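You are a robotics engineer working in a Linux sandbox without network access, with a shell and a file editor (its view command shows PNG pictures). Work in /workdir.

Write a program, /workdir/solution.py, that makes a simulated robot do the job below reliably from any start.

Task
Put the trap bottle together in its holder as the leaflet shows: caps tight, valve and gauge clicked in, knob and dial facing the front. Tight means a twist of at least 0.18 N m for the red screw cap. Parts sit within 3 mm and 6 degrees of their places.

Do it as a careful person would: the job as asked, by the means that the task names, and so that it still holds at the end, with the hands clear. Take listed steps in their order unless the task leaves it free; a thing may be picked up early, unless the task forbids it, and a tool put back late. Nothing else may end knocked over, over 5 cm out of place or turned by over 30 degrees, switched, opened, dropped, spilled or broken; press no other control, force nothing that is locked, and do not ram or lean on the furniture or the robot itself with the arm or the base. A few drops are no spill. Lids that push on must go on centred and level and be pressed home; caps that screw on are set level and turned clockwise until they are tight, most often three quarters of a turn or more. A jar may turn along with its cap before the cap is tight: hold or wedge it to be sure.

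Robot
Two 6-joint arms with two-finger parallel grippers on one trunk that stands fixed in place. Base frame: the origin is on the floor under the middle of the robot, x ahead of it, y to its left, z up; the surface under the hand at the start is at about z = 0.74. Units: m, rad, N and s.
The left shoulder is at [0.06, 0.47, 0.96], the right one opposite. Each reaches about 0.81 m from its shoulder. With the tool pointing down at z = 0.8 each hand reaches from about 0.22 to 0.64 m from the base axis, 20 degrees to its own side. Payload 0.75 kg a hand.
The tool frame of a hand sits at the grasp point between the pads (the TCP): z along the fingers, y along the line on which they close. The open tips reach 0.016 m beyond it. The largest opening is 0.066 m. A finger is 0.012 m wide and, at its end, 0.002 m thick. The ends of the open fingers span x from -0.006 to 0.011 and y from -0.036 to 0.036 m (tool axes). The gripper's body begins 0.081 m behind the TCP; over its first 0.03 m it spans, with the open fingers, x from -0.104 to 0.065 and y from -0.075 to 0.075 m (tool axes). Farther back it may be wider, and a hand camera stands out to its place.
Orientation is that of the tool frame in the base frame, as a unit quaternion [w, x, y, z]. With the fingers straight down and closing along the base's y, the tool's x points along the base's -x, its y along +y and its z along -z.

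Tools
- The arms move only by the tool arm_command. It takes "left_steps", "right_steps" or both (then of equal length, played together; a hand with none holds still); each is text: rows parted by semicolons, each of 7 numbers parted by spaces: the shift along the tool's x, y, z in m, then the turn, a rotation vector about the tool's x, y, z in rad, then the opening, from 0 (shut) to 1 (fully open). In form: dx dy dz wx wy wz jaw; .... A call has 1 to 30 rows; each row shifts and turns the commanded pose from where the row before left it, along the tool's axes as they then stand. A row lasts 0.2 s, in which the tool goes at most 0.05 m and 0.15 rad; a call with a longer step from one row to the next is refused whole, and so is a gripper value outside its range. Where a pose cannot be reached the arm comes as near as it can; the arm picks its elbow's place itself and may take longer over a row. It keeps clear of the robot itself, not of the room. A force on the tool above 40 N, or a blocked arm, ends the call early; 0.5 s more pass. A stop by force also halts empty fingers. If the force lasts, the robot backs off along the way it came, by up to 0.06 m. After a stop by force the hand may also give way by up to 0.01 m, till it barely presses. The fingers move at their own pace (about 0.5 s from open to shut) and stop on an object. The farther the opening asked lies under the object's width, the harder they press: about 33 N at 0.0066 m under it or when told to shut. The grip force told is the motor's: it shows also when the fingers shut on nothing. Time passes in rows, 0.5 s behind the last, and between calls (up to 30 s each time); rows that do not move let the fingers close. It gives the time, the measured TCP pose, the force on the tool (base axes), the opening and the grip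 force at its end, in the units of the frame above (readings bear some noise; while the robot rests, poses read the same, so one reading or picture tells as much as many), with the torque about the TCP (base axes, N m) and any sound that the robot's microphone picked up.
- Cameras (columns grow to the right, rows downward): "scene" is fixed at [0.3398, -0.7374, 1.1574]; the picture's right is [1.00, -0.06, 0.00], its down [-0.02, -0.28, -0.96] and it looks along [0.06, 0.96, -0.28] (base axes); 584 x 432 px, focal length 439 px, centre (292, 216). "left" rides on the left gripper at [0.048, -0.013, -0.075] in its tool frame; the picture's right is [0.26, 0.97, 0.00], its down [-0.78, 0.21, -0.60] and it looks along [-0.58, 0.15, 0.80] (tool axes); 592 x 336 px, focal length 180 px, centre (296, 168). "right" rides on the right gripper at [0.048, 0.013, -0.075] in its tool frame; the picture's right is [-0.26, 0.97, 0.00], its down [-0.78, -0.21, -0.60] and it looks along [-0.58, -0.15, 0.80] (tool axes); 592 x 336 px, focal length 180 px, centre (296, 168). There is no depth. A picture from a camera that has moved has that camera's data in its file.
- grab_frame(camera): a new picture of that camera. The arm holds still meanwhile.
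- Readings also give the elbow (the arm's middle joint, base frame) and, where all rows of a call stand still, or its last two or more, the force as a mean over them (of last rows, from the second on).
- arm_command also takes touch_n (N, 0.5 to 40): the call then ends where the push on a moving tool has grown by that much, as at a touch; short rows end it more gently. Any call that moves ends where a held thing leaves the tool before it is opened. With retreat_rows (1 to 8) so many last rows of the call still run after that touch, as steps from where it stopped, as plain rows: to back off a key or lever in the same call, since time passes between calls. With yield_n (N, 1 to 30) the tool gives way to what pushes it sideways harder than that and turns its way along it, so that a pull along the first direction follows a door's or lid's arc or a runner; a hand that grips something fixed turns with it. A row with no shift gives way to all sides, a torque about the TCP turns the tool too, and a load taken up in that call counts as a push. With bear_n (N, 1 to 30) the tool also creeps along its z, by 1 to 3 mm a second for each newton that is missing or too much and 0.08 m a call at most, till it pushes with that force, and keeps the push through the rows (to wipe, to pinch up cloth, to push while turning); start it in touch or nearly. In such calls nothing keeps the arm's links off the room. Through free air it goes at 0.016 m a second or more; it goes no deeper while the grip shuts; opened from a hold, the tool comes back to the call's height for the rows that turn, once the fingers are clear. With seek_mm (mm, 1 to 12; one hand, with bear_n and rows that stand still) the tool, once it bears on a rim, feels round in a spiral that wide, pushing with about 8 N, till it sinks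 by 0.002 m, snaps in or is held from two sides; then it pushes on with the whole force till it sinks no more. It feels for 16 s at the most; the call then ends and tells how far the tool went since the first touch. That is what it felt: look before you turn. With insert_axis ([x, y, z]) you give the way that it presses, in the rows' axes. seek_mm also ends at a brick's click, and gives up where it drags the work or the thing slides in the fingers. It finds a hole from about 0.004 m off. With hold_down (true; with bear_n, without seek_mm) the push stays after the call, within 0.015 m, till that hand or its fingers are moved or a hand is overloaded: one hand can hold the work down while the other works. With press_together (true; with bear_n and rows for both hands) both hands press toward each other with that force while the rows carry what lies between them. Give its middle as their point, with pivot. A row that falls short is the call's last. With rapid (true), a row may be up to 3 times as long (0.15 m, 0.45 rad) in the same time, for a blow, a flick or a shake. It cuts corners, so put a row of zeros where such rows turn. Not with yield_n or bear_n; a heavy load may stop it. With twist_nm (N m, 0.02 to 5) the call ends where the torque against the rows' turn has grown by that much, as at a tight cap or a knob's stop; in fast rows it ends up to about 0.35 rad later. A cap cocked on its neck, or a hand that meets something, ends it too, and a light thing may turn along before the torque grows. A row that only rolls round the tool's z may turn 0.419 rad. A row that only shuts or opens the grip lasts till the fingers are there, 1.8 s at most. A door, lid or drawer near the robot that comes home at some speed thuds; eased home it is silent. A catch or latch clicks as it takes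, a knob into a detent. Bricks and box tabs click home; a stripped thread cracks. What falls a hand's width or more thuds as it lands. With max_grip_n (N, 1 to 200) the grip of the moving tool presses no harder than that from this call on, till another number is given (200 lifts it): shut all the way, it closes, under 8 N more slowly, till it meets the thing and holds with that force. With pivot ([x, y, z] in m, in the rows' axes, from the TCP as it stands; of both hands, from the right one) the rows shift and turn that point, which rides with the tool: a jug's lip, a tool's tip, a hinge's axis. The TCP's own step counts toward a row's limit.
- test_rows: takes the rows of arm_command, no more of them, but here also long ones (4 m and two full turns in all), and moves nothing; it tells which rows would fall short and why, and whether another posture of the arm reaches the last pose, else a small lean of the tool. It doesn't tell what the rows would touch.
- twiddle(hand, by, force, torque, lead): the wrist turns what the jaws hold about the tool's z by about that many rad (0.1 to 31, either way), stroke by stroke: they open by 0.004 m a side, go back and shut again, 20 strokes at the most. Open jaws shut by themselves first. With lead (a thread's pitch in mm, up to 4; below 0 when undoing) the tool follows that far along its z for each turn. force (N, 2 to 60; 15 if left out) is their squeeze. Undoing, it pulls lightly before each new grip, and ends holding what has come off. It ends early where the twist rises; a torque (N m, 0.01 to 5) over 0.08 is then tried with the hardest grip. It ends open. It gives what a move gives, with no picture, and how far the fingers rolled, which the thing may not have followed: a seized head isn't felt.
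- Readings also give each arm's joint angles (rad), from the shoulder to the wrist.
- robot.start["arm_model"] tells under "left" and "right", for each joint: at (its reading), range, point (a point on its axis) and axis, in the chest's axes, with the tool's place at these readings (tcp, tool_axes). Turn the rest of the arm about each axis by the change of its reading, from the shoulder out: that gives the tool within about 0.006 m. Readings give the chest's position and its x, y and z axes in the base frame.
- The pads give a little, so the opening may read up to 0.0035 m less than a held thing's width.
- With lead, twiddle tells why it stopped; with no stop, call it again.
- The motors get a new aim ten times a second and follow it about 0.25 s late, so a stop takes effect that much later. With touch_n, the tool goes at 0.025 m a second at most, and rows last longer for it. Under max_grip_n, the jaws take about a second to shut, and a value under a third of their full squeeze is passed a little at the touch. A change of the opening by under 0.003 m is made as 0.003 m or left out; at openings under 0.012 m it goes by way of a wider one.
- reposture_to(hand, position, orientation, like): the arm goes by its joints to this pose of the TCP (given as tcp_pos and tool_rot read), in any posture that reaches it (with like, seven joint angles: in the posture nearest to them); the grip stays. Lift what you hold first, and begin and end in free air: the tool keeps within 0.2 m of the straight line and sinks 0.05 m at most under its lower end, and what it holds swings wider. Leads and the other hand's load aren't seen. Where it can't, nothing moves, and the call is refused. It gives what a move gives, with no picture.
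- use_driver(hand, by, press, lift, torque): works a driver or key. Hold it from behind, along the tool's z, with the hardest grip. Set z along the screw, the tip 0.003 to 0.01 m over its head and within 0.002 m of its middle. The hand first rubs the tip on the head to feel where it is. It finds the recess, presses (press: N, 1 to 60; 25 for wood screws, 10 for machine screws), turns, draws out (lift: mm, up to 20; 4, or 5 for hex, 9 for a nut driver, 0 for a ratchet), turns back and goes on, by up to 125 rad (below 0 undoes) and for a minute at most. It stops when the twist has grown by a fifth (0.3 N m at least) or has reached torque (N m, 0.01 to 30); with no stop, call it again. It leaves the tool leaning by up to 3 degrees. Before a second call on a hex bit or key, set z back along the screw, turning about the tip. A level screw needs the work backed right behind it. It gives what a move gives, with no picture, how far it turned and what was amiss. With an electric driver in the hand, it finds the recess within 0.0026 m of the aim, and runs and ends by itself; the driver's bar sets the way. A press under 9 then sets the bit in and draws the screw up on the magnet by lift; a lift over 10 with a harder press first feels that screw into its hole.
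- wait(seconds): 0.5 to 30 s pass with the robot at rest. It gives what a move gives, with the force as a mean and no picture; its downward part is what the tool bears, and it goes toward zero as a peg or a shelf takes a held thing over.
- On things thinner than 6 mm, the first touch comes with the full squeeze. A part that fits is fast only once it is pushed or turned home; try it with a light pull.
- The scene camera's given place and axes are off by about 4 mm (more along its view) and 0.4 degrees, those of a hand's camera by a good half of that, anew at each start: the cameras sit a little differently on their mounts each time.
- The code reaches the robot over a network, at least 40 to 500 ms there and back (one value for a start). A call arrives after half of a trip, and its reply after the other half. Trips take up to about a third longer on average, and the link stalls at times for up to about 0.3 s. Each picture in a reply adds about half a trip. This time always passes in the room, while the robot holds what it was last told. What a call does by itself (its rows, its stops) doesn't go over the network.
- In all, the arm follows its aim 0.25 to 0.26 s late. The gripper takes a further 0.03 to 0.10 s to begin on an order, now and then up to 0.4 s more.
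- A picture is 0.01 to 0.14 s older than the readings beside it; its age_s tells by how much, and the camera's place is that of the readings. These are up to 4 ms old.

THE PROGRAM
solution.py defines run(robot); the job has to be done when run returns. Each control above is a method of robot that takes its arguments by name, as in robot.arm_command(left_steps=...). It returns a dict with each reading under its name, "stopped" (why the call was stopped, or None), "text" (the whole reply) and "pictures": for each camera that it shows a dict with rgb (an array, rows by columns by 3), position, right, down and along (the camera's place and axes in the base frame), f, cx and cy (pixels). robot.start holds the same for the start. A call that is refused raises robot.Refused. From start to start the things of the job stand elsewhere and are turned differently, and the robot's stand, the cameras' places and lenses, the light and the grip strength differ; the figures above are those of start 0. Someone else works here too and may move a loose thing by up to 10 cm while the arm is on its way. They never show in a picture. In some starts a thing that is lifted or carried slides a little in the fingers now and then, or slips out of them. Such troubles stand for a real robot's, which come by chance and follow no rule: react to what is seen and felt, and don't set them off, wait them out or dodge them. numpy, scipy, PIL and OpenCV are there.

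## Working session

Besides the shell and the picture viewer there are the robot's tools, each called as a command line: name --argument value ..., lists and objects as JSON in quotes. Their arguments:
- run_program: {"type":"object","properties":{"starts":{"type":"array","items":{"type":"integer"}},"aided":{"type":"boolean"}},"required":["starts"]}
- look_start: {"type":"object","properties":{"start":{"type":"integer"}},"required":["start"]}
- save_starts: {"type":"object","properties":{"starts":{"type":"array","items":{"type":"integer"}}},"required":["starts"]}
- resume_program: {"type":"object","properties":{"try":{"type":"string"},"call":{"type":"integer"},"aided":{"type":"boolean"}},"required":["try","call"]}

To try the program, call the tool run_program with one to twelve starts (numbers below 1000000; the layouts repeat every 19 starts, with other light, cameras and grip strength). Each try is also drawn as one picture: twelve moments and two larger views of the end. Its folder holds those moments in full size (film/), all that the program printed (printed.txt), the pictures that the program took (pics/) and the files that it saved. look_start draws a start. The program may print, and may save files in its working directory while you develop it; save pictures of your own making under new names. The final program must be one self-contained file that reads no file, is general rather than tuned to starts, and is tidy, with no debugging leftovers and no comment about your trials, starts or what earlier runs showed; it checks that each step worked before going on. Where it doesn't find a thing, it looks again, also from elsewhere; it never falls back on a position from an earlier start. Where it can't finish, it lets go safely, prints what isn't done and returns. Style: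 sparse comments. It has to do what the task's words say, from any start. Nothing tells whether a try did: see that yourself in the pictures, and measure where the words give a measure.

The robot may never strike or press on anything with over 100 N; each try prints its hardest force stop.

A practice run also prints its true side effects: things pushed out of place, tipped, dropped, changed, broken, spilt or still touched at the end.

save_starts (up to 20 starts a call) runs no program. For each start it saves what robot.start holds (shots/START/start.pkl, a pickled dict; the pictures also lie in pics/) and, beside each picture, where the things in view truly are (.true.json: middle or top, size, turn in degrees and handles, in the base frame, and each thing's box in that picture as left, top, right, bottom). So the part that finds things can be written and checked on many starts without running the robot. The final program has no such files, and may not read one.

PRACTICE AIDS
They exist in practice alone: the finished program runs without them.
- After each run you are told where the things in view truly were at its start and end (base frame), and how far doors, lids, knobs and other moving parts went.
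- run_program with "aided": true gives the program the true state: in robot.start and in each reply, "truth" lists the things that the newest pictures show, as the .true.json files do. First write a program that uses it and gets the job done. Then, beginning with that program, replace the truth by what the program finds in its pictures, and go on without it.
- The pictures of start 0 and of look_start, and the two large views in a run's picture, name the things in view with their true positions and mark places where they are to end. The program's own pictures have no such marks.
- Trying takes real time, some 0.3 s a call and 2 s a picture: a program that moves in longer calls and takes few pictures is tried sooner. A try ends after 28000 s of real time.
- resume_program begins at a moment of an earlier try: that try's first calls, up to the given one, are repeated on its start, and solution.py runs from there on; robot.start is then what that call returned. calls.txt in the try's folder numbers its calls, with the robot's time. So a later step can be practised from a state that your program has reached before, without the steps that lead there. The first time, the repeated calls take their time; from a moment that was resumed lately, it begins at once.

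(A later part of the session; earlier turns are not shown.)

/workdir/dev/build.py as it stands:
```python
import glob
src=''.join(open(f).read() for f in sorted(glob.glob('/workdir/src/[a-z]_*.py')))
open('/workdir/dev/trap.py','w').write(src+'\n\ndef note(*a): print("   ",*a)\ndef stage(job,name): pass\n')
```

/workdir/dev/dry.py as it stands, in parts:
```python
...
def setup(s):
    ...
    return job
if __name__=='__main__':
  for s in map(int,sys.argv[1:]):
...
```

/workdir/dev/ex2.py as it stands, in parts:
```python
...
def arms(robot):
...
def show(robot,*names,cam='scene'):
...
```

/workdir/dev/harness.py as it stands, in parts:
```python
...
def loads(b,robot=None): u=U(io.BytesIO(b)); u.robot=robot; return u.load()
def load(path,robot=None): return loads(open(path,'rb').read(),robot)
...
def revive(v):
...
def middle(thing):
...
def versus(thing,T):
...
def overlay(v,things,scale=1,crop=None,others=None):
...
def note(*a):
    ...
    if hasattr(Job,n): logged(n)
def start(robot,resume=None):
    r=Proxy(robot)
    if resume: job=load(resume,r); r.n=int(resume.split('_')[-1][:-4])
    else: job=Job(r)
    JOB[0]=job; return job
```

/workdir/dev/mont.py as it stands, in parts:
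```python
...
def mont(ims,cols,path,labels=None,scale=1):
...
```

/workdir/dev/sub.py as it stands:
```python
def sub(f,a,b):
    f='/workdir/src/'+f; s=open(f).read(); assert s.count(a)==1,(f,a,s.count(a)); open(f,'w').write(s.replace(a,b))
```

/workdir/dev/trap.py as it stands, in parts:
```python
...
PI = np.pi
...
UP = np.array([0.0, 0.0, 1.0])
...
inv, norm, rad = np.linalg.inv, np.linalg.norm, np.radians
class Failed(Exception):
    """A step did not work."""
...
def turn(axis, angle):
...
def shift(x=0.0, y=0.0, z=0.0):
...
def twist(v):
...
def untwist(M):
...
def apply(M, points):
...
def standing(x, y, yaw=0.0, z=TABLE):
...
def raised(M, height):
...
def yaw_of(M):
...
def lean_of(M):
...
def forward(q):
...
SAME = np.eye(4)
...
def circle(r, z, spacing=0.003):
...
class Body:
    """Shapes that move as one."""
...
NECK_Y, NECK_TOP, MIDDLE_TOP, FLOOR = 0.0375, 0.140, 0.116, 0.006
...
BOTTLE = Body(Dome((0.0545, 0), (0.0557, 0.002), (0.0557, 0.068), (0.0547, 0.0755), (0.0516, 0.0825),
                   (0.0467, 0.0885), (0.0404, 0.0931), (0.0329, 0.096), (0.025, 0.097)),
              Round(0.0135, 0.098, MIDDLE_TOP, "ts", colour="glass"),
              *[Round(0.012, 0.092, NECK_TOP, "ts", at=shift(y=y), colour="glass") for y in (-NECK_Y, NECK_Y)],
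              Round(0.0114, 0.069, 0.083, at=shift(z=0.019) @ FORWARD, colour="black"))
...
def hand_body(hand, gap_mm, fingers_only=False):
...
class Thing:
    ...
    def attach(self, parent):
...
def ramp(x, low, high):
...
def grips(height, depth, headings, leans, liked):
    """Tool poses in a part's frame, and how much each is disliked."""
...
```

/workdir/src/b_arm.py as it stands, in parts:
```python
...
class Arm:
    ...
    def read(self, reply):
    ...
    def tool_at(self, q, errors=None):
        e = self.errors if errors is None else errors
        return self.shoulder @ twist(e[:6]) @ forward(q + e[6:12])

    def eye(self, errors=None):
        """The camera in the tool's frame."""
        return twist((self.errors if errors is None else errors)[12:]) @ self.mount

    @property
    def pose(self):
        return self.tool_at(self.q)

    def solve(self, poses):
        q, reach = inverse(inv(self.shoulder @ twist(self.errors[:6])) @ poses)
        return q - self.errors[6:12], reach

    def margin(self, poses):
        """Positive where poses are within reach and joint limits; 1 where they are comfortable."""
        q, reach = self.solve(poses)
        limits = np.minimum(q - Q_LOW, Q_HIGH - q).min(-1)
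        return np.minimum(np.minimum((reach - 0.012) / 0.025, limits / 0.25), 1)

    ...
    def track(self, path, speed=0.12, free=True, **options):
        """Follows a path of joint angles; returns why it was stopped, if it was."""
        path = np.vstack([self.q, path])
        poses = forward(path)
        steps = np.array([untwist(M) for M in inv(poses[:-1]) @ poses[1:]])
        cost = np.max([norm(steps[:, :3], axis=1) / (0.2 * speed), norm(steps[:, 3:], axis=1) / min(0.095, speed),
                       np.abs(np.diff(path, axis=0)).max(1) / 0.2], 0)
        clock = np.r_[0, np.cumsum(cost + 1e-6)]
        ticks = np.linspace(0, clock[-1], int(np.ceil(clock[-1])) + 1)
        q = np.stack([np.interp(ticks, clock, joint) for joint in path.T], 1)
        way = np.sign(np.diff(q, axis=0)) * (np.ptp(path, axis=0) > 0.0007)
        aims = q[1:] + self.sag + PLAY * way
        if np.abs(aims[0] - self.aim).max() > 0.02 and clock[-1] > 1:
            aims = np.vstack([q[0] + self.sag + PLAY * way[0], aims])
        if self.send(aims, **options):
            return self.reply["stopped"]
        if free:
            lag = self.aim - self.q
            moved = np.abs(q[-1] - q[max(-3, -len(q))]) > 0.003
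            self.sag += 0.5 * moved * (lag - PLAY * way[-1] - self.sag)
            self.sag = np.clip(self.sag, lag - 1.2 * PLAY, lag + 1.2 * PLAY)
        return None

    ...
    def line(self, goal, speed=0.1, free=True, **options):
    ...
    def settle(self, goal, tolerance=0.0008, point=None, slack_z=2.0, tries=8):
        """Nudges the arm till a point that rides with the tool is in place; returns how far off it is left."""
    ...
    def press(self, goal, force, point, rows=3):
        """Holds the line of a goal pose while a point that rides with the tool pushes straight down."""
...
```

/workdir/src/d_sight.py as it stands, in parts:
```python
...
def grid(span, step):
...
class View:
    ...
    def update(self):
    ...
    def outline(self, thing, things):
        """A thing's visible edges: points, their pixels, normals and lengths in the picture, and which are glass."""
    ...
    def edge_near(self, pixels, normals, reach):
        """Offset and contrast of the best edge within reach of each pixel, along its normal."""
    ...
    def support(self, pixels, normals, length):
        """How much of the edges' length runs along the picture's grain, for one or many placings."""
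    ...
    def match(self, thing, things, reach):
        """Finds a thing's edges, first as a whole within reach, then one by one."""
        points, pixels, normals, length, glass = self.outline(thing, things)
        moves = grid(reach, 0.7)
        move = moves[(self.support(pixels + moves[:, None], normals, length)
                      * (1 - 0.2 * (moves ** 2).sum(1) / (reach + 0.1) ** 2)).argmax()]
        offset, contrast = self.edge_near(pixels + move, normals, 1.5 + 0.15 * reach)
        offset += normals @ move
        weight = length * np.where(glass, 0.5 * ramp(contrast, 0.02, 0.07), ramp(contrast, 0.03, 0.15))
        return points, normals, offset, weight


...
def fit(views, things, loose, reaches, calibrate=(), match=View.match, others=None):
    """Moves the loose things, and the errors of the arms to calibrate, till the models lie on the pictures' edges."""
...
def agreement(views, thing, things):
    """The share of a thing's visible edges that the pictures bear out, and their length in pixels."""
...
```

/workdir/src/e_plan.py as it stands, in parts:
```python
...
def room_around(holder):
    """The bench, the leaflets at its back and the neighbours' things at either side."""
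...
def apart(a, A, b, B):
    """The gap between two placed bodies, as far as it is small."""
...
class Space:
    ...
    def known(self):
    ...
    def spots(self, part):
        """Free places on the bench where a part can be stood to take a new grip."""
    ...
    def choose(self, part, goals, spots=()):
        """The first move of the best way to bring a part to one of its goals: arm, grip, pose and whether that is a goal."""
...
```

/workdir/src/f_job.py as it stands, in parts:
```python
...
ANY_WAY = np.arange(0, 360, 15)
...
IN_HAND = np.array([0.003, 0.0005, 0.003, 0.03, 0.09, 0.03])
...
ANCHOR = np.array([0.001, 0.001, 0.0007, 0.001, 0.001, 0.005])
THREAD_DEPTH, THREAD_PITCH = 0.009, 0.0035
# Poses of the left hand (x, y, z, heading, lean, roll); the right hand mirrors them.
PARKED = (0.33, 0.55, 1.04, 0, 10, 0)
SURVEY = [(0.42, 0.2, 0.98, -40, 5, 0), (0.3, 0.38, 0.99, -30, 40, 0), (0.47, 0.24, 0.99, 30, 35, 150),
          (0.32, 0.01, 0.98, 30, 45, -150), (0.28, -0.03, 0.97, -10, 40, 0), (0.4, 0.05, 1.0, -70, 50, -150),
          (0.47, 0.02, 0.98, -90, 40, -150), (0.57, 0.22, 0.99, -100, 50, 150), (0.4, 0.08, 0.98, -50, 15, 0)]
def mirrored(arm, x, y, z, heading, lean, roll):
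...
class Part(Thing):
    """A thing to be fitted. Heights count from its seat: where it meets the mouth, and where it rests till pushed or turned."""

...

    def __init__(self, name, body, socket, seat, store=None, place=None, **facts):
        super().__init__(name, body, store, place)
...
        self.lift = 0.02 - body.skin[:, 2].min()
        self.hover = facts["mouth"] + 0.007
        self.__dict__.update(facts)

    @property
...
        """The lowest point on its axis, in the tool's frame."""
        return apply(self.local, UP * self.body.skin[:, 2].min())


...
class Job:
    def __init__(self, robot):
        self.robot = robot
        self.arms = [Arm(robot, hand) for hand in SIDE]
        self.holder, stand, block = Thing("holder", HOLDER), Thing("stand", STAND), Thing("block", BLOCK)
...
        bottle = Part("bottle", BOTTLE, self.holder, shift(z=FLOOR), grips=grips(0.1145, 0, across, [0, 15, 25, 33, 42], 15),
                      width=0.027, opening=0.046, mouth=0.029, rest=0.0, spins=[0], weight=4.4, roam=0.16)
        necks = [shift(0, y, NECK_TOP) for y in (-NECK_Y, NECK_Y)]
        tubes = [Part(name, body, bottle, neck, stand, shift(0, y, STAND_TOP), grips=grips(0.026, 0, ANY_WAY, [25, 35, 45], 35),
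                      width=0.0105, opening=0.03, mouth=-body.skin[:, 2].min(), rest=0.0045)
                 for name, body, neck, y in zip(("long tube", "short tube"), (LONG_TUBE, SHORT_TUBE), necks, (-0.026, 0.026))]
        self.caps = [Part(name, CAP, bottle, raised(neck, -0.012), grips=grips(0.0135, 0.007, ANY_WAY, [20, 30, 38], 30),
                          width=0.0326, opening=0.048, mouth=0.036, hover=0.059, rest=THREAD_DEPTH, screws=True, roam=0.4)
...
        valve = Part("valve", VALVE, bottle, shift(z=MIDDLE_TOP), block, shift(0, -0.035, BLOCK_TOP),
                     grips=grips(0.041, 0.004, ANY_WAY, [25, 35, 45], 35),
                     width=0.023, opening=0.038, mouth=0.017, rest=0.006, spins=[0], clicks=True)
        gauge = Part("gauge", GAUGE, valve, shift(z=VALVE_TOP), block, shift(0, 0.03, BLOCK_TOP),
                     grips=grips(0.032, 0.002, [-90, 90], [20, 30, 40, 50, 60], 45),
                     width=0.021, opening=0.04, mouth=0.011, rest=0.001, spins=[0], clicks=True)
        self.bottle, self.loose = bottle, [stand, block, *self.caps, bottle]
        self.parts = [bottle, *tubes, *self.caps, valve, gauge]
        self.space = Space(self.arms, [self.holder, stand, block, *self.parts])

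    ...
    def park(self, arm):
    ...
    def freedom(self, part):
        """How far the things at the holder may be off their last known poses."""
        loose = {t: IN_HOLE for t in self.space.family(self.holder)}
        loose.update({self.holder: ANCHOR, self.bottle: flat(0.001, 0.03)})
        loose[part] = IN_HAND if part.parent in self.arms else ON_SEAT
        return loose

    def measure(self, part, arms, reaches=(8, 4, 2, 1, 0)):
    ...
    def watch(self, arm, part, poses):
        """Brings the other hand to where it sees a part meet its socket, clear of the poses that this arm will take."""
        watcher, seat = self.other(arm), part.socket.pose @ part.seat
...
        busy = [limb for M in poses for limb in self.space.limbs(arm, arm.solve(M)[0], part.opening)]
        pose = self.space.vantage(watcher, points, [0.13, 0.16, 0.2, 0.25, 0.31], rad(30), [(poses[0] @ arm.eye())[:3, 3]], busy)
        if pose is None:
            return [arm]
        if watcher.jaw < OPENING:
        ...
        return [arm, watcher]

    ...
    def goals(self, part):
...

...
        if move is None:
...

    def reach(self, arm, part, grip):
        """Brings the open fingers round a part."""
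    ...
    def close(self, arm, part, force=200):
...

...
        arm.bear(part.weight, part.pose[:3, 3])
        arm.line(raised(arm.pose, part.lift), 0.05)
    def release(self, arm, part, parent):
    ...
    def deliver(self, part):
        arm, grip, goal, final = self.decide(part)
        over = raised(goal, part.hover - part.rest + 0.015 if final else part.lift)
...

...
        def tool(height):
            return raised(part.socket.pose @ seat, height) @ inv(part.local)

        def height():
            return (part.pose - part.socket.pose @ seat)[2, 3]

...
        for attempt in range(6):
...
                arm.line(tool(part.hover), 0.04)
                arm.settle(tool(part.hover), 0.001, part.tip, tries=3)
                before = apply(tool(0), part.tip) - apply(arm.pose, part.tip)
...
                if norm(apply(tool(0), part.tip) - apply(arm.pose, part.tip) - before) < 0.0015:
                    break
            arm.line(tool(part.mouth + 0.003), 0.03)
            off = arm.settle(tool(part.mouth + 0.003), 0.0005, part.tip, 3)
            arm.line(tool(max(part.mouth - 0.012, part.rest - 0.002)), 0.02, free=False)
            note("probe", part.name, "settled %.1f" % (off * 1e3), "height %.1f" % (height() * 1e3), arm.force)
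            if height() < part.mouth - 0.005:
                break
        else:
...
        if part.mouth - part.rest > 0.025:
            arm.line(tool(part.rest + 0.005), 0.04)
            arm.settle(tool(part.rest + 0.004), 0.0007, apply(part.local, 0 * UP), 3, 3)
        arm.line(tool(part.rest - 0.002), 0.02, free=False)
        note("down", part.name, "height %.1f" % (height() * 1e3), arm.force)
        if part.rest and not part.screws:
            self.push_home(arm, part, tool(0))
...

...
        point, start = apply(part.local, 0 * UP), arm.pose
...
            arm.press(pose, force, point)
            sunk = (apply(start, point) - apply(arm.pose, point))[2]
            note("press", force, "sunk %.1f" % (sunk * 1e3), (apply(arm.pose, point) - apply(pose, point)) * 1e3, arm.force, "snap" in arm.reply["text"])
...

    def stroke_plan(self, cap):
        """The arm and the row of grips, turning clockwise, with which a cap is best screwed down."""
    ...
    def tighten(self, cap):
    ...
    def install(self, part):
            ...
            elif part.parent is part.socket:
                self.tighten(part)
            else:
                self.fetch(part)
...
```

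View /workdir/runs/023_start0/film.png

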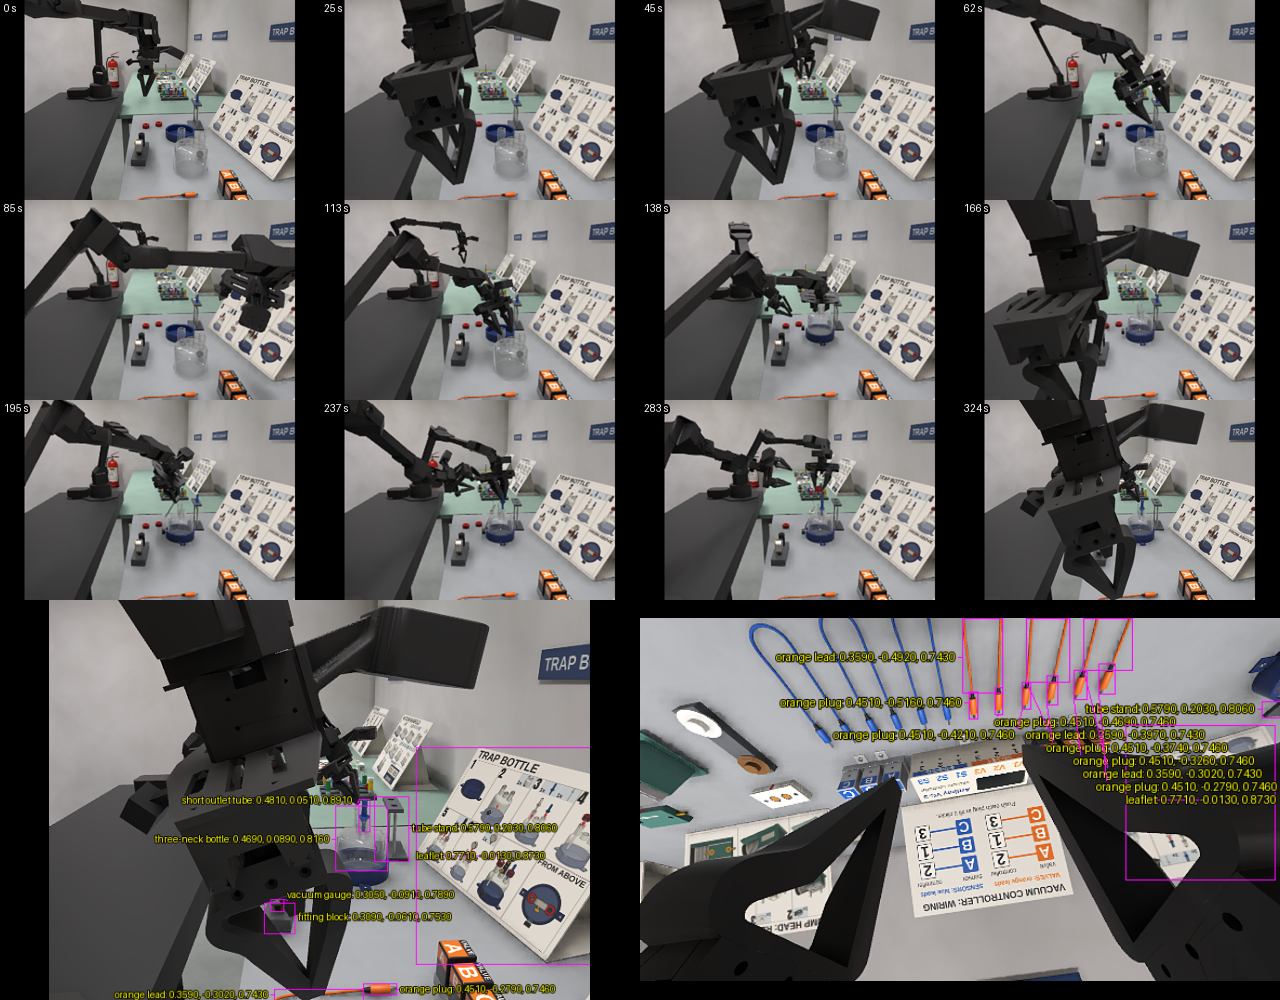

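```bash
cd /workdir && cat > dev/show.py <<'E'
from harness import *
from mont import mont
# show.py run scale half file...
run,scale,half=sys.argv[1],int(sys.argv[2]),int(sys.argv[3]); ims=[]; L=[]
for n in sys.argv[4:]:
    job,views,part=load(f'/workdir/runs/{run}/{n}.pkl')
    for v in views:
        revive(v); K=job.space.known(); c=middle(part[0]) if part and part[0].local is not None else None
        crop=(c,half) if half and c is not None else None
        ims+=[overlay(v,K,scale,crop)]; L.append(n+' '+v.arm.hand)
        if os.environ.get('RAW'): ims+=[overlay(v,[],scale,crop)]; L.append('')
mont(ims,int(os.environ.get('COLS',2)),'/workdir/v/a.png',L)
E
cd dev && COLS=3 python3 show.py 023_start0 3 100 confirm_45 confirm_47 measure_58 measure_71 && python3 - <<'E'
from harness import *
job=load('/workdir/runs/023_start0/stage_51.pkl'); b=job.bottle; G=inv(b.local); print(np.degrees(np.arctan2(G[1,2],G[0,2])))
for G in b.grips[0]:
    print(np.degrees([np.arctan2(G[1,2],G[0,2]),PI-lean_of(G)]),[round(apart(hand_body('right',g),G,Body(*BOTTLE.shapes[2:4]),SAME)*1e3,1) for g in (27,35,46)])
E
```

```text
-104.68421402405413
[-120.    0.] [np.float64(-0.9), np.float64(-0.9), np.float64(0.2)]
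[-105.    0.] [np.float64(3.2), np.float64(3.9), np.float64(5.4)]
[-90.   0.] [np.float64(6.8), np.float64(8.8), np.float64(12.9)]
[-75.   0.] [np.float64(3.2), np.float64(3.9), np.float64(5.4)]
[-60.   0.] [np.float64(-0.9), np.float64(-0.9), np.float64(0.2)]
[60.  0.] [np.float64(-0.9), np.float64(-0.9), np.float64(0.2)]
[75.  0.] [np.float64(3.2), np.float64(3.9), np.float64(5.4)]
[90.  0.] [np.float64(6.8), np.float64(8.8), np.float64(12.9)]
[105.   0.] [np.float64(3.2), np.float64(3.9), np.float64(5.4)]
[120.   0.] [np.float64(-0.9), np.float64(-0.9), np.float64(0.2)]
[-120.   15.] [np.float64(-8.3), np.float64(-6.6), np.float64(-4.8)]
[-105.   15.] [np.float64(-3.7), np.float64(-1.8), np.float64(2.5)]
[-90.  15.] [np.float64(2.9), np.float64(5.7), np.float64(11.2)]
[-75.  15.] [np.float64(-3.7), np.float64(-1.8), np.float64(2.5)]
[-60.  15.] [np.float64(-8.3), np.float64(-6.6), np.float64(-4.8)]
[60. 15.] [np.float64(-8.3), np.float64(-6.6), np.float64(-4.8)]
[75. 15.] [np.float64(-3.7), np.float64(-1.8), np.float64(2.5)]
[90. 15.] [np.float64(2.9), np.float64(5.7), np.float64(11.2)]
[105.  15.] [np.float64(-3.7), np.float64(-1.8), np.float64(2.5)]
[120.  15.] [np.float64(-8.3), np.float64(-6.6), np.float64(-4.8)]
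[-120.   25.] [np.float64(-9.2), np.float64(-9.8), np.float64(-7.7)]
[-105.   25.] [np.float64(-7.1), np.float64(-4.2), np.float64(1.3)]
[-90.  25.] [np.float64(1.6), np.float64(5.6), np.float64(11.1)]
[-75.  25.] [np.float64(-7.1), np.float64(-4.2), np.float64(1.3)]
[-60.  25.] [np.float64(-9.2), np.float64(-9.8), np.float64(-7.7)]
[60. 25.] [np.float64(-9.2), np.float64(-9.8), np.float64(-7.7)]
[75. 25.] [np.float64(-7.1), np.float64(-4.2), np.float64(1.3)]
[90. 25.] [np.float64(1.6), np.float64(5.6), np.float64(11.1)]
[105.  25.] [np.float64(-7.1), np.float64(-4.2), np.float64(1.3)]
[120.  25.] [np.float64(-9.2), np.float64(-9.8), np.float64(-7.7)]
[-120.   33.] [np.float64(-10.9), np.float64(-10.2), np.float64(-7.7)]
[-105.   33.] [np.float64(-8.2), np.float64(-4.2), np.float64(1.3)]
[-90.  33.] [np.float64(1.7), np.float64(5.7), np.float64(11.1)]
[-75.  33.] [np.float64(-8.2), np.float64(-4.2), np.float64(1.3)]
[-60.  33.] [np.float64(-10.9), np.float64(-10.2), np.float64(-7.7)]
[60. 33.] [np.float64(-10.9), np.float64(-10.2), np.float64(-7.7)]
[75. 33.] [np.float64(-8.2), np.float64(-4.2), np.float64(1.3)]
[90. 33.] [np.float64(1.7), np.float64(5.7), np.float64(11.1)]
[105.  33.] [np.float64(-8.2), np.float64(-4.2), np.float64(1.3)]
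[120.  33.] [np.float64(-10.9), np.float64(-10.2), np.float64(-7.7)]
[-120.   42.] [np.float64(-11.8), np.float64(-12.0), np.float64(-7.7)]
[-105.   42.] [np.float64(-8.2), np.float64(-4.2), np.float64(1.3)]
[-90.  42.] [np.float64(1.5), np.float64(5.5), np.float64(11.0)]
[-75.  42.] [np.float64(-8.2), np.float64(-4.2), np.float64(1.3)]
[-60.  42.] [np.float64(-11.8), np.float64(-12.0), np.float64(-7.7)]
[60. 42.] [np.float64(-11.8), np.float64(-12.0), np.float64(-7.7)]
[75. 42.] [np.float64(-8.2), np.float64(-4.2), np.float64(1.3)]
[90. 42.] [np.float64(1.5), np.float64(5.5), np.float64(11.0)]
[105.  42.] [np.float64(-8.2), np.float64(-4.2), np.float64(1.3)]
[120.  42.] [np.float64(-11.8), np.float64(-12.0), np.float64(-7.7)]
```

View /workdir/v/a.png

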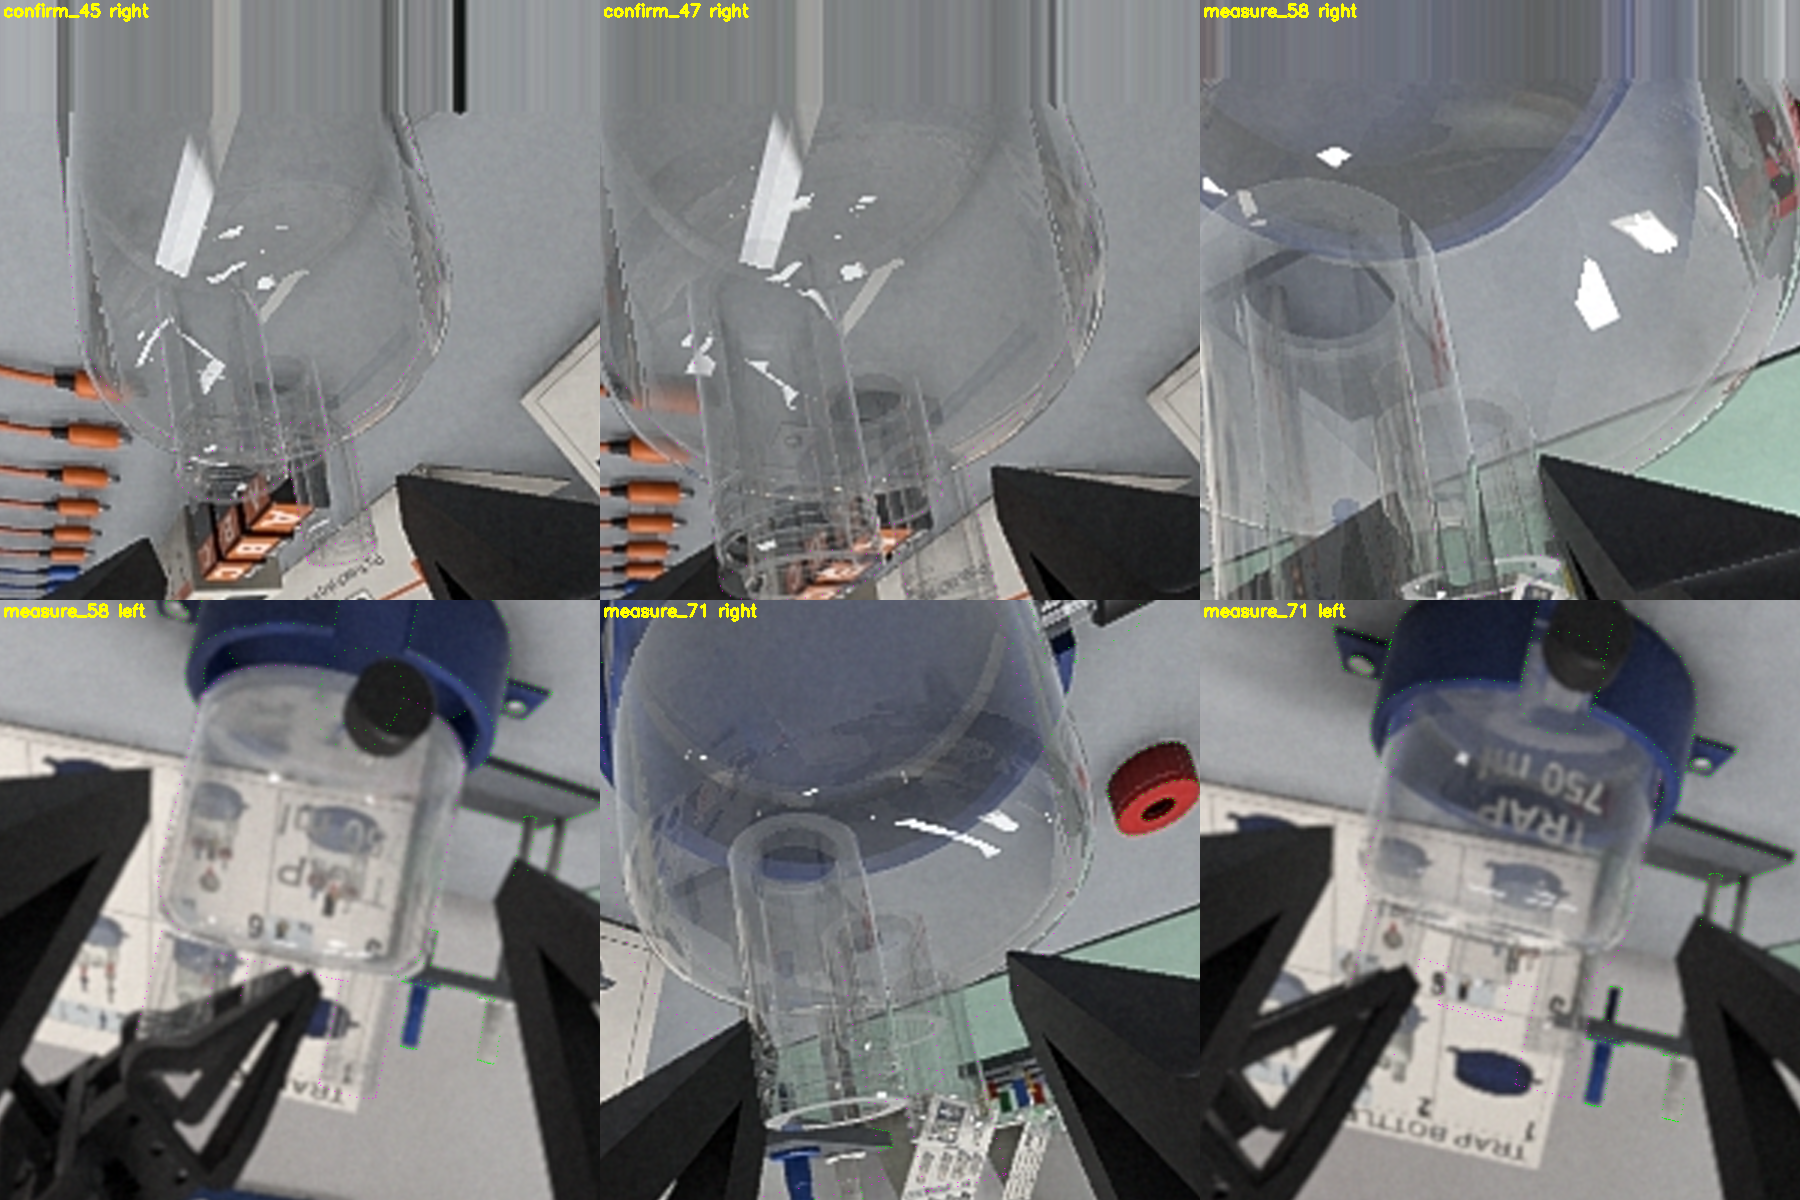

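```bash
cd /workdir/dev && python3 - <<'E'
from sub import sub
sub('d_sight.py','''        """Finds a thing's edges, first as a whole within reach, then one by one."""
        points, pixels, normals, length, glass = self.outline(thing, things)
        moves = grid(reach, 0.7)
        move = moves[(self.support(pixels + moves[:, None], normals, length)
                      * (1 - 0.2 * (moves ** 2).sum(1) / (reach + 0.1) ** 2)).argmax()]
        offset, contrast = self.edge_near(pixels + move, normals, 1.5 + 0.15 * reach)
        offset += normals @ move
''','''        """Finds a thing's edges: its glass and the rest each as a whole within reach, then edge by edge."""
        points, pixels, normals, length, glass = self.outline(thing, things)
        moves, move = grid(reach, 0.7), np.zeros_like(pixels)
        for kind in (glass, ~glass):
            move[kind] = moves[(self.support(pixels[kind] + moves[:, None], normals[kind], length[kind])
                                * (1 - 0.2 * (moves ** 2).sum(1) / (reach + 0.1) ** 2)).argmax()]
        offset, contrast = self.edge_near(pixels + move, normals, 1.5 + 0.15 * reach)
        offset += (normals * move).sum(1)
''')
sub('f_job.py','''        across = np.add.outer([-90, 90], [-30, -15, 0, 15, 30]).ravel()
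''','')
sub('f_job.py','grips(0.1145, 0, across, [0, 15, 25, 33, 42], 15)','grips(0.1145, 0, [-90, 90], [0, 12, 24, 33, 41, 48], 15)')
sub('f_job.py','''        low = part.body.skin[part.body.skin[:, 2] < part.body.skin[:, 2].min() + 0.025]
        points = np.vstack([apply(raised(seat, h), low[::max(len(low) // 40, 1)] * [1.15, 1.15, 1]) for h in (part.mouth, part.hover)])
''','''        low = [s.skin[s.skin[:, 2] < part.body.skin[:, 2].min() + 0.03] for s in part.body.shapes]
        low = np.vstack([skin[np.linspace(0, len(skin) - 1, 17).astype(int)] for skin in low if len(skin)])
        points = np.vstack([apply(raised(seat, h), low * [1.15, 1.15, 1]) for h in (part.mouth, part.hover)])
''')
E
python3 build.py; cat > refit.py <<'E'
from harness import *
# replays the fit of saved measure_*.pkl from the poses before it
def replay(path,reaches=(8,4,2,1,0),jolt=None):
    job,views,(part,)=load(path)
    for t,M in zip(job.space.things,loads(views[0].before)[0]): t.local=M
    for v in views: v.slip=SAME; revive(v); v.update()
    if jolt is not None: part.local=part.local@twist(jolt)
    loose=job.freedom(part); fit(views,list(loose),loose,reaches,others=job.space.known())
    T=[t for v in views for t in v.truth or []]
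    print(os.path.basename(path),versus(part,T),[np.round(agreement([v],part,job.space.known()),2).tolist() for v in views])
    return job,views,part
if __name__=='__main__':
    for r in ((8,4,2,1,0),(12,8,4,2,1,0),(14,6,3,1,0)):
        replay('/workdir/runs/023_start0/measure_58.pkl',r)
E
python3 refit.py; (python3 dry.py 0 1 2 3 4 5 6 7 8 9 > /tmp/d1.txt & python3 dry.py 10 11 12 13 14 15 16 17 18 > /tmp/d2.txt; wait); cat /tmp/d1.txt /tmp/d2.txt | grep -E "layout|FAIL|NO-|bottle" | cut -c1-220
```

```text
measure_58.pkl bottle: d[-0.8  1.2  0.4] yaw -95/-97 tilt 1.6/0 [[0.15, 451.78], [0.34, 589.58]]
measure_58.pkl bottle: d[-3.2  2.   1.3] yaw -94/-97 tilt 2.2/0 [[0.23, 428.7], [0.31, 601.13]]
measure_58.pkl bottle: d[-2.9  1.8  1.2] yaw -94/-97 tilt 2.3/0 [[0.23, 430.51], [0.32, 600.62]]
== layout 0
  bottle     1.7s right lean 12 [420. -80. 740.] | right lean 12 [420. -80. 740.] | left lean 33 goal | left lean 33 goal | w(20,el32,az98,v0.9,0.2s)
== layout 1
  bottle     1.5s right lean 12 [460. -80. 740.] | right lean 12 [460. -80. 740.] | left lean 41 goal | left lean 41 goal | w(20,el32,az98,v0.9,0.1s)
== layout 2
  bottle     0.7s right lean 48 goal | right lean 48 goal | w(20,el27,az-106,v0.8,0.3s)
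== layout 3
  bottle     1.9s right lean 12 [ 500. -200.  740.] | right lean 12 [ 500. -200.  740.] | right lean 41 goal | right lean 41 goal | w(20,el27,az-107,v0.8,0.6s)
== layout 4
  bottle     1.4s right lean 41 [460. -40. 740.] | right lean 41 [460. -40. 740.] | left lean 33 goal | left lean 33 goal | w(25,el32,az127,v0.7,0.1s)
== layout 5
  bottle     2.0s right lean 12 [ 500. -200.  740.] | right lean 12 [ 500. -200.  740.] | right lean 41 goal | right lean 41 goal | w(20,el27,az-108,v0.8,0.6s)
== layout 6
  bottle     2.1s right lean 12 [ 420. -200.  740.] | right lean 12 [ 420. -200.  740.] | right lean 41 goal | right lean 41 goal | w(20,el27,az-107,v0.8,0.6s)
== layout 7
  bottle     1.9s right lean 12 [ 460. -160.  740.] | right lean 12 [ 460. -160.  740.] | right lean 41 goal | right lean 41 goal | w(20,el27,az-107,v0.8,0.6s)
== layout 8
  bottle     1.1s right lean 41 goal | right lean 41 goal | w(20,el27,az-107,v0.8,0.5s)
== layout 9
  bottle     0.7s left lean 41 goal | left lean 41 goal | w(20,el27,az107,v0.9,0.3s)
== layout 10
  bottle     0.9s right lean 12 goal | right lean 12 goal | w(20,el27,az-114,v0.8,0.2s)
== layout 11
  bottle     1.2s right lean 41 goal | right lean 41 goal | w(20,el27,az-108,v0.8,0.6s)
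== layout 12
  bottle     1.2s right lean 41 goal | right lean 41 goal | w(20,el27,az-108,v0.8,0.6s)
== layout 13
  bottle     1.4s right lean 41 goal | right lean 41 goal | w(20,el27,az-108,v0.8,0.8s)
== layout 14
  bottle     1.1s right lean 41 goal | right lean 41 goal | w(20,el27,az-107,v0.8,0.6s)
== layout 15
  bottle     1.9s right lean 12 [ 460. -160.  740.] | right lean 12 [ 460. -160.  740.] | right lean 41 goal | right lean 41 goal | w(20,el27,az-108,v0.8,0.6s)
== layout 16
  bottle     1.8s right lean 12 [ 500. -160.  740.] | right lean 12 [ 500. -160.  740.] | right lean 41 goal | right lean 41 goal | w(20,el27,az-108,v0.8,0.6s)
== layout 17
  bottle     1.9s right lean 12 [ 460. -200.  740.] | right lean 12 [ 460. -200.  740.] | right lean 41 goal | right lean 41 goal | w(20,el27,az-108,v0.8,0.6s)
== layout 18
  bottle     1.1s right lean 41 goal | right lean 41 goal | w(20,el27,az-108,v0.8,0.6s)
  left cap   1.5s FAILED no way to bring the left cap to its place
```

```bash
cd /workdir/dev && python3 - <<'E'
from refit import *
from mont import mont
job,views,part=replay('/workdir/runs/023_start0/measure_58.pkl',(12,8,4,2,1,0))
K=job.space.known()
import harness
def ov(v):
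    im=cv2.resize(v.picture['rgb'],None,fx=3,fy=3,interpolation=cv2.INTER_CUBIC)
    for t in (part,job.holder):
        _,px,n,l,g=v.outline(t,K)
        for p in px*3: cv2.circle(im,(int(p[0]),int(p[1])),1,(255,0,255) if t is part else (0,255,0),-1)
    return im[:800,400:1400]
mont([ov(v) for v in views],2,'/workdir/v/a.png')
E
```

```text
measure_58.pkl bottle: d[-3.2  2.   1.3] yaw -94/-97 tilt 2.2/0 [[0.23, 428.7], [0.31, 601.13]]
```

View /workdir/v/a.png

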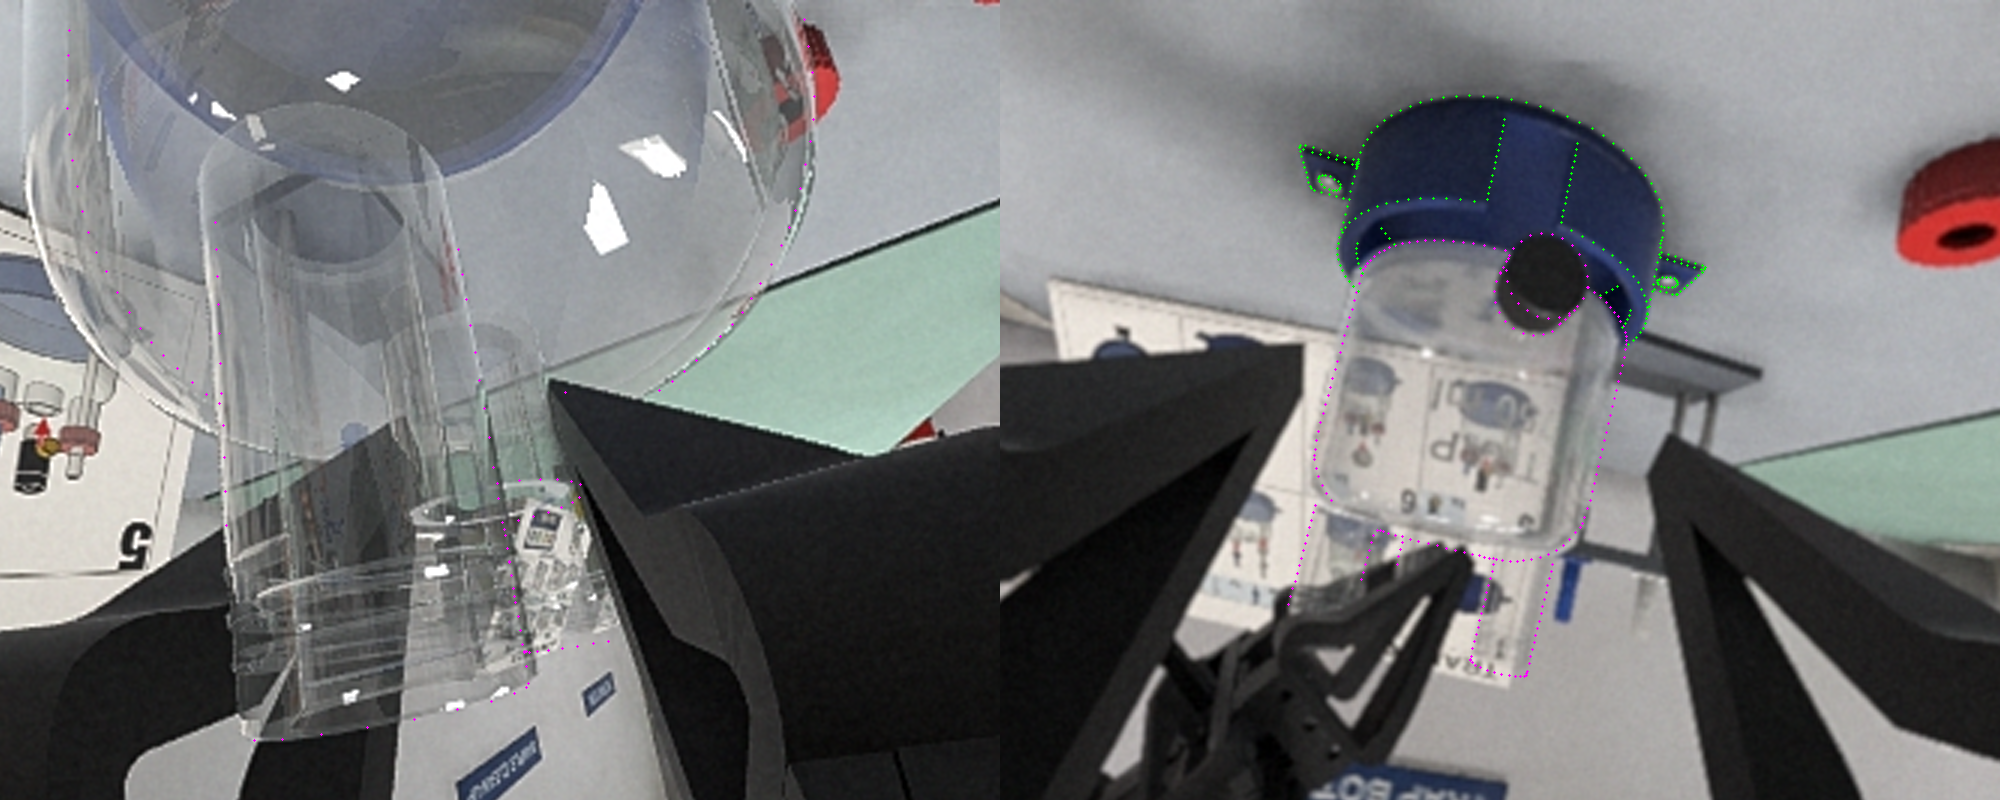

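```bash
cd /workdir/dev && python3 - <<'E'
s=open('/workdir/src/f_job.py').read()
a=s.index('    def insert(self'); b=s.index('    def stroke_plan')
s=s[:a]+'''    def insert(self, arm, part, seat):
        def tool(height, nudge=SAME):
            aside = SAME
            if part.guide:
                head = apply(part.guide.pose, 0.04 * UP) - apply(part.socket.pose @ part.guide.seat, 0.04 * UP)
                aside = shift(*head[:2] * ramp(height, part.rest + 0.005, part.mouth))
            return raised(aside @ part.socket.pose @ seat @ nudge, height) @ inv(part.local)

        def miss():
            return apply(tool(0), part.tip) - apply(arm.pose, part.tip)

        eyes = self.watch(arm, part, [tool(part.hover), tool(0), tool(0) @ shift(z=-0.055)])
        levels = [h for h in (part.mouth - 0.012, part.rest + 0.004) if part.rest + 0.003 < h < part.mouth - 0.011]
        for x, y, yaw in NUDGES:
            nudge = standing(x, y, yaw if part.weight else 0, 0)
            for _ in range(3):
                arm.line(tool(part.hover), 0.05)
                arm.settle(tool(part.hover), 0.0012, part.tip, tries=3)
                before = miss()
                self.measure(part, eyes)
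                if norm(miss() - before) < 0.002:
                    break
            arm.line(tool(part.mouth + 0.003, nudge), 0.03)
            off = arm.settle(tool(part.mouth + 0.003, nudge), 0.0005, part.tip, 3)
            for level in levels + [part.rest - 0.002]:
                arm.line(tool(level, nudge), 0.03, free=False)
                note("lower", part.name, "settled %.1f" % (off * 1e3), "to %.1f" % (level * 1e3), -miss() * 1e3, arm.force)
                if -miss()[2] > max(level, part.rest) + 0.0045:
                    break
                if level == part.rest + 0.004:
                    off = arm.settle(tool(level), 0.0008, part.origin, 4, 3)
            else:
                break
        else:
            raise Failed("the %s does not go in" % part.name)
        self.finish(arm, part, tool(0), eyes)

    def finish(self, arm, part, pose, eyes):
        """Presses a part home if it is a push fit, lets it go and looks how it sits."""
        pushed = part.rest > 0 and not part.screws
        if pushed:
            self.push_home(arm, part, pose)
        self.release(arm, part, part.socket)
        part.local = raised(part.seat, part.rest / 2 if pushed else part.rest) @ turn(2, yaw_of(inv(part.seat) @ part.local))
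        self.measure(part, eyes)
        height = (part.local - part.seat)[2, 3]
        part.done = not part.screws and (part.clicked if part.clicks else height < 0.0022)
        if part is self.bottle:
            part.local = standing(*part.local[:2, 3], yaw_of(part.local), FLOOR)

    def push_home(self, arm, part, pose):
        start = apply(arm.pose, part.origin)
        for force in (6, 11, 16, 20, 24, 28, 32):
            arm.press(pose, force, part.origin)
            sunk = (start - apply(arm.pose, part.origin))[2]
            part.clicked |= "snap" in arm.reply["text"]
            note("press", force, "sunk %.1f" % (sunk * 1e3), (apply(arm.pose, part.origin) - apply(pose, part.origin)) * 1e3, arm.force)
            if sunk > part.rest + 0.008 or (part.clicked if part.clicks else sunk > 0.0035 and force > 12):
                break

    def press_again(self, part):
        arm, grip = self.decide(part, [part.pose])[:2]
        self.reach(arm, part, grip)
        self.take(arm, part, grip)
        pose = part.socket.pose @ part.seat @ turn(2, yaw_of(inv(part.socket.pose @ part.seat) @ part.pose)) @ inv(part.local)
        self.finish(arm, part, pose, self.watch(arm, part, [pose, pose @ shift(z=-0.055)]))

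'''+s[b:]
open('/workdir/src/f_job.py','w').write(s)
from sub import sub
sub('f_job.py','''    def decide(self, part):
        move = self.space.choose(part, self.goals(part))
        if move is None and part.roam:
            move = self.space.choose(part, self.goals(part), self.space.spots(part))''','''    def decide(self, part, goals):
        move = self.space.choose(part, goals)
        if move is None and part.roam:
            move = self.space.choose(part, goals, self.space.spots(part))''')
sub('f_job.py','''    def fetch(self, part):
        arm, grip = self.decide(part)[:2]
        self.reach(arm, part, grip)
        self.close(arm, part)
        part.attach(arm)
        part.local = shift(y=-(part.local @ grip)[1, 3]) @ part.local
''','''    def take(self, arm, part, grip):
        self.close(arm, part)
        part.attach(arm)
        part.local = shift(y=-(part.local @ grip)[1, 3]) @ part.local

    def fetch(self, part):
        arm, grip = self.decide(part, self.goals(part))[:2]
        self.reach(arm, part, grip)
        self.take(arm, part, grip)
''')
sub('f_job.py','final = self.decide(part)','final = self.decide(part, self.goals(part))')
sub('f_job.py','''                self.tighten(part)
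''','''                (self.tighten if part.screws else self.press_again)(part)
''')
sub('f_job.py','''    weight, roam, spins, clicks, screws = 0.0, 0.0, ANY_WAY, False, False
''','''    weight, roam, spins, guide, in_hand = 0.0, 0.0, ANY_WAY, None, IN_HAND
    clicks = screws = clicked = done = False
''')
sub('f_job.py','self.socket, self.seat, self.done = socket, seat, False','self.socket, self.seat = socket, seat')
sub('f_job.py','''    @property
    def tip(self):''','''    @property
    def origin(self):
        return self.local[:3, 3]

    @property
    def tip(self):''')
sub('f_job.py','weight=4.4, roam=0.16)','weight=4.4, roam=0.16,\n                      in_hand=IN_HAND * [1, 1, 1, 0.6, 0.4, 0.6])')
sub('f_job.py','''screws=True, roam=0.4)
                     for name, neck in zip(("left cap", "right cap"), necks)]''','''screws=True, roam=0.4,
                          guide=tube) for name, neck, tube in zip(("left cap", "right cap"), necks, tubes)]''')
sub('f_job.py','IN_HAND if part.parent in','part.in_hand if part.parent in')
sub('f_job.py','''THREAD_DEPTH, THREAD_PITCH''','''NUDGES = [(0, 0, 0), (0, 0, 0), (0.0012, 0, 0.04), (-0.0012, 0, -0.04), (0, 0.0012, 0.08), (0, -0.0012, -0.08)]
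THREAD_DEPTH, THREAD_PITCH''')
sub('b_arm.py','min(0.095, speed)','min(0.125, speed)')
E
python3 build.py; python3 - <<'E'
from dry import *
job=setup(5); a=job.arms[0]
Q=[a.solve(mirrored(a,*p))[0] for p in [PARKED]+SURVEY]
def cost(p,q):
    F=forward(np.linspace(p,q,30)); S=np.array([untwist(M) for M in inv(F[:-1])@F[1:]]); return .2*np.maximum(norm(S[:,:3],axis=1)/.04,norm(S[:,3:],axis=1)/.125).sum()
D=np.array([[cost(p,q) for q in Q] for p in Q])
best=min(itertools.permutations(range(1,10)),key=lambda o:D[0,o[0]]+D[o[-1],0]+sum(D[x,y] for x,y in zip(o,o[1:])))
o=(0,)+best+(0,); print(best,sum(D[x,y] for x,y in zip(o,o[1:])),sum(D[k,(k+1)%10] for k in range(10))); print([SURVEY[k-1] for k in best])
E
cat > /workdir/solution.py <<'E'
import sys; sys.path.insert(0,'/workdir/dev')
from harness import *
def run(robot):
    job=start(robot,'/workdir/runs/023_start0/stage_42.pkl')
    for p in job.parts: job.install(p)
    for a in job.arms: job.park(a)
E
python3 - <<'E'
s=open('/workdir/dev/harness.py').read()
s=s.replace('''    if resume: job=load(resume,r); r.n=int(resume.split('_')[-1][:-4])
''','''    if resume:
        old=load(resume,r); r.n=int(resume.split('_')[-1][:-4]); job=rebuilt(old,r)
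''').replace('''def start(robot''','''def rebuilt(old,r):
    """a fresh Job (present specs) with the old one's state"""
    class R: start=pickle.load(open('/workdir/shots/0/start.pkl','rb'))
    job=Job(R()); job.robot=r; m=dict(zip(old.arms+old.space.things,job.arms+job.space.things))
    for a in old.arms: m[a].__dict__.update(a.__dict__)
    for t in old.space.things:
        m[t].local=t.local; m[t].parent=m.get(t.parent)
        for k in ('done','clicked'):
            if k in t.__dict__: setattr(m[t],k,t.__dict__[k])
    job.space.room=room_around(job.holder.pose); return job
def start(robot''')
open('/workdir/dev/harness.py','w').write(s)
E
```

```text
(2, 1, 4, 3, 9, 5, 7, 6, 8) 20.128910484027053 25.45643509622283
[(0.3, 0.38, 0.99, -30, 40, 0), (0.42, 0.2, 0.98, -40, 5, 0), (0.32, 0.01, 0.98, 30, 45, -150), (0.47, 0.24, 0.99, 30, 35, 150), (0.4, 0.08, 0.98, -50, 15, 0), (0.28, -0.03, 0.97, -10, 40, 0), (0.47, 0.02, 0.98, -90, 40, -150), (0.4, 0.05, 1.0, -70, 50, -150), (0.57, 0.22, 0.99, -100, 50, 150)]
```

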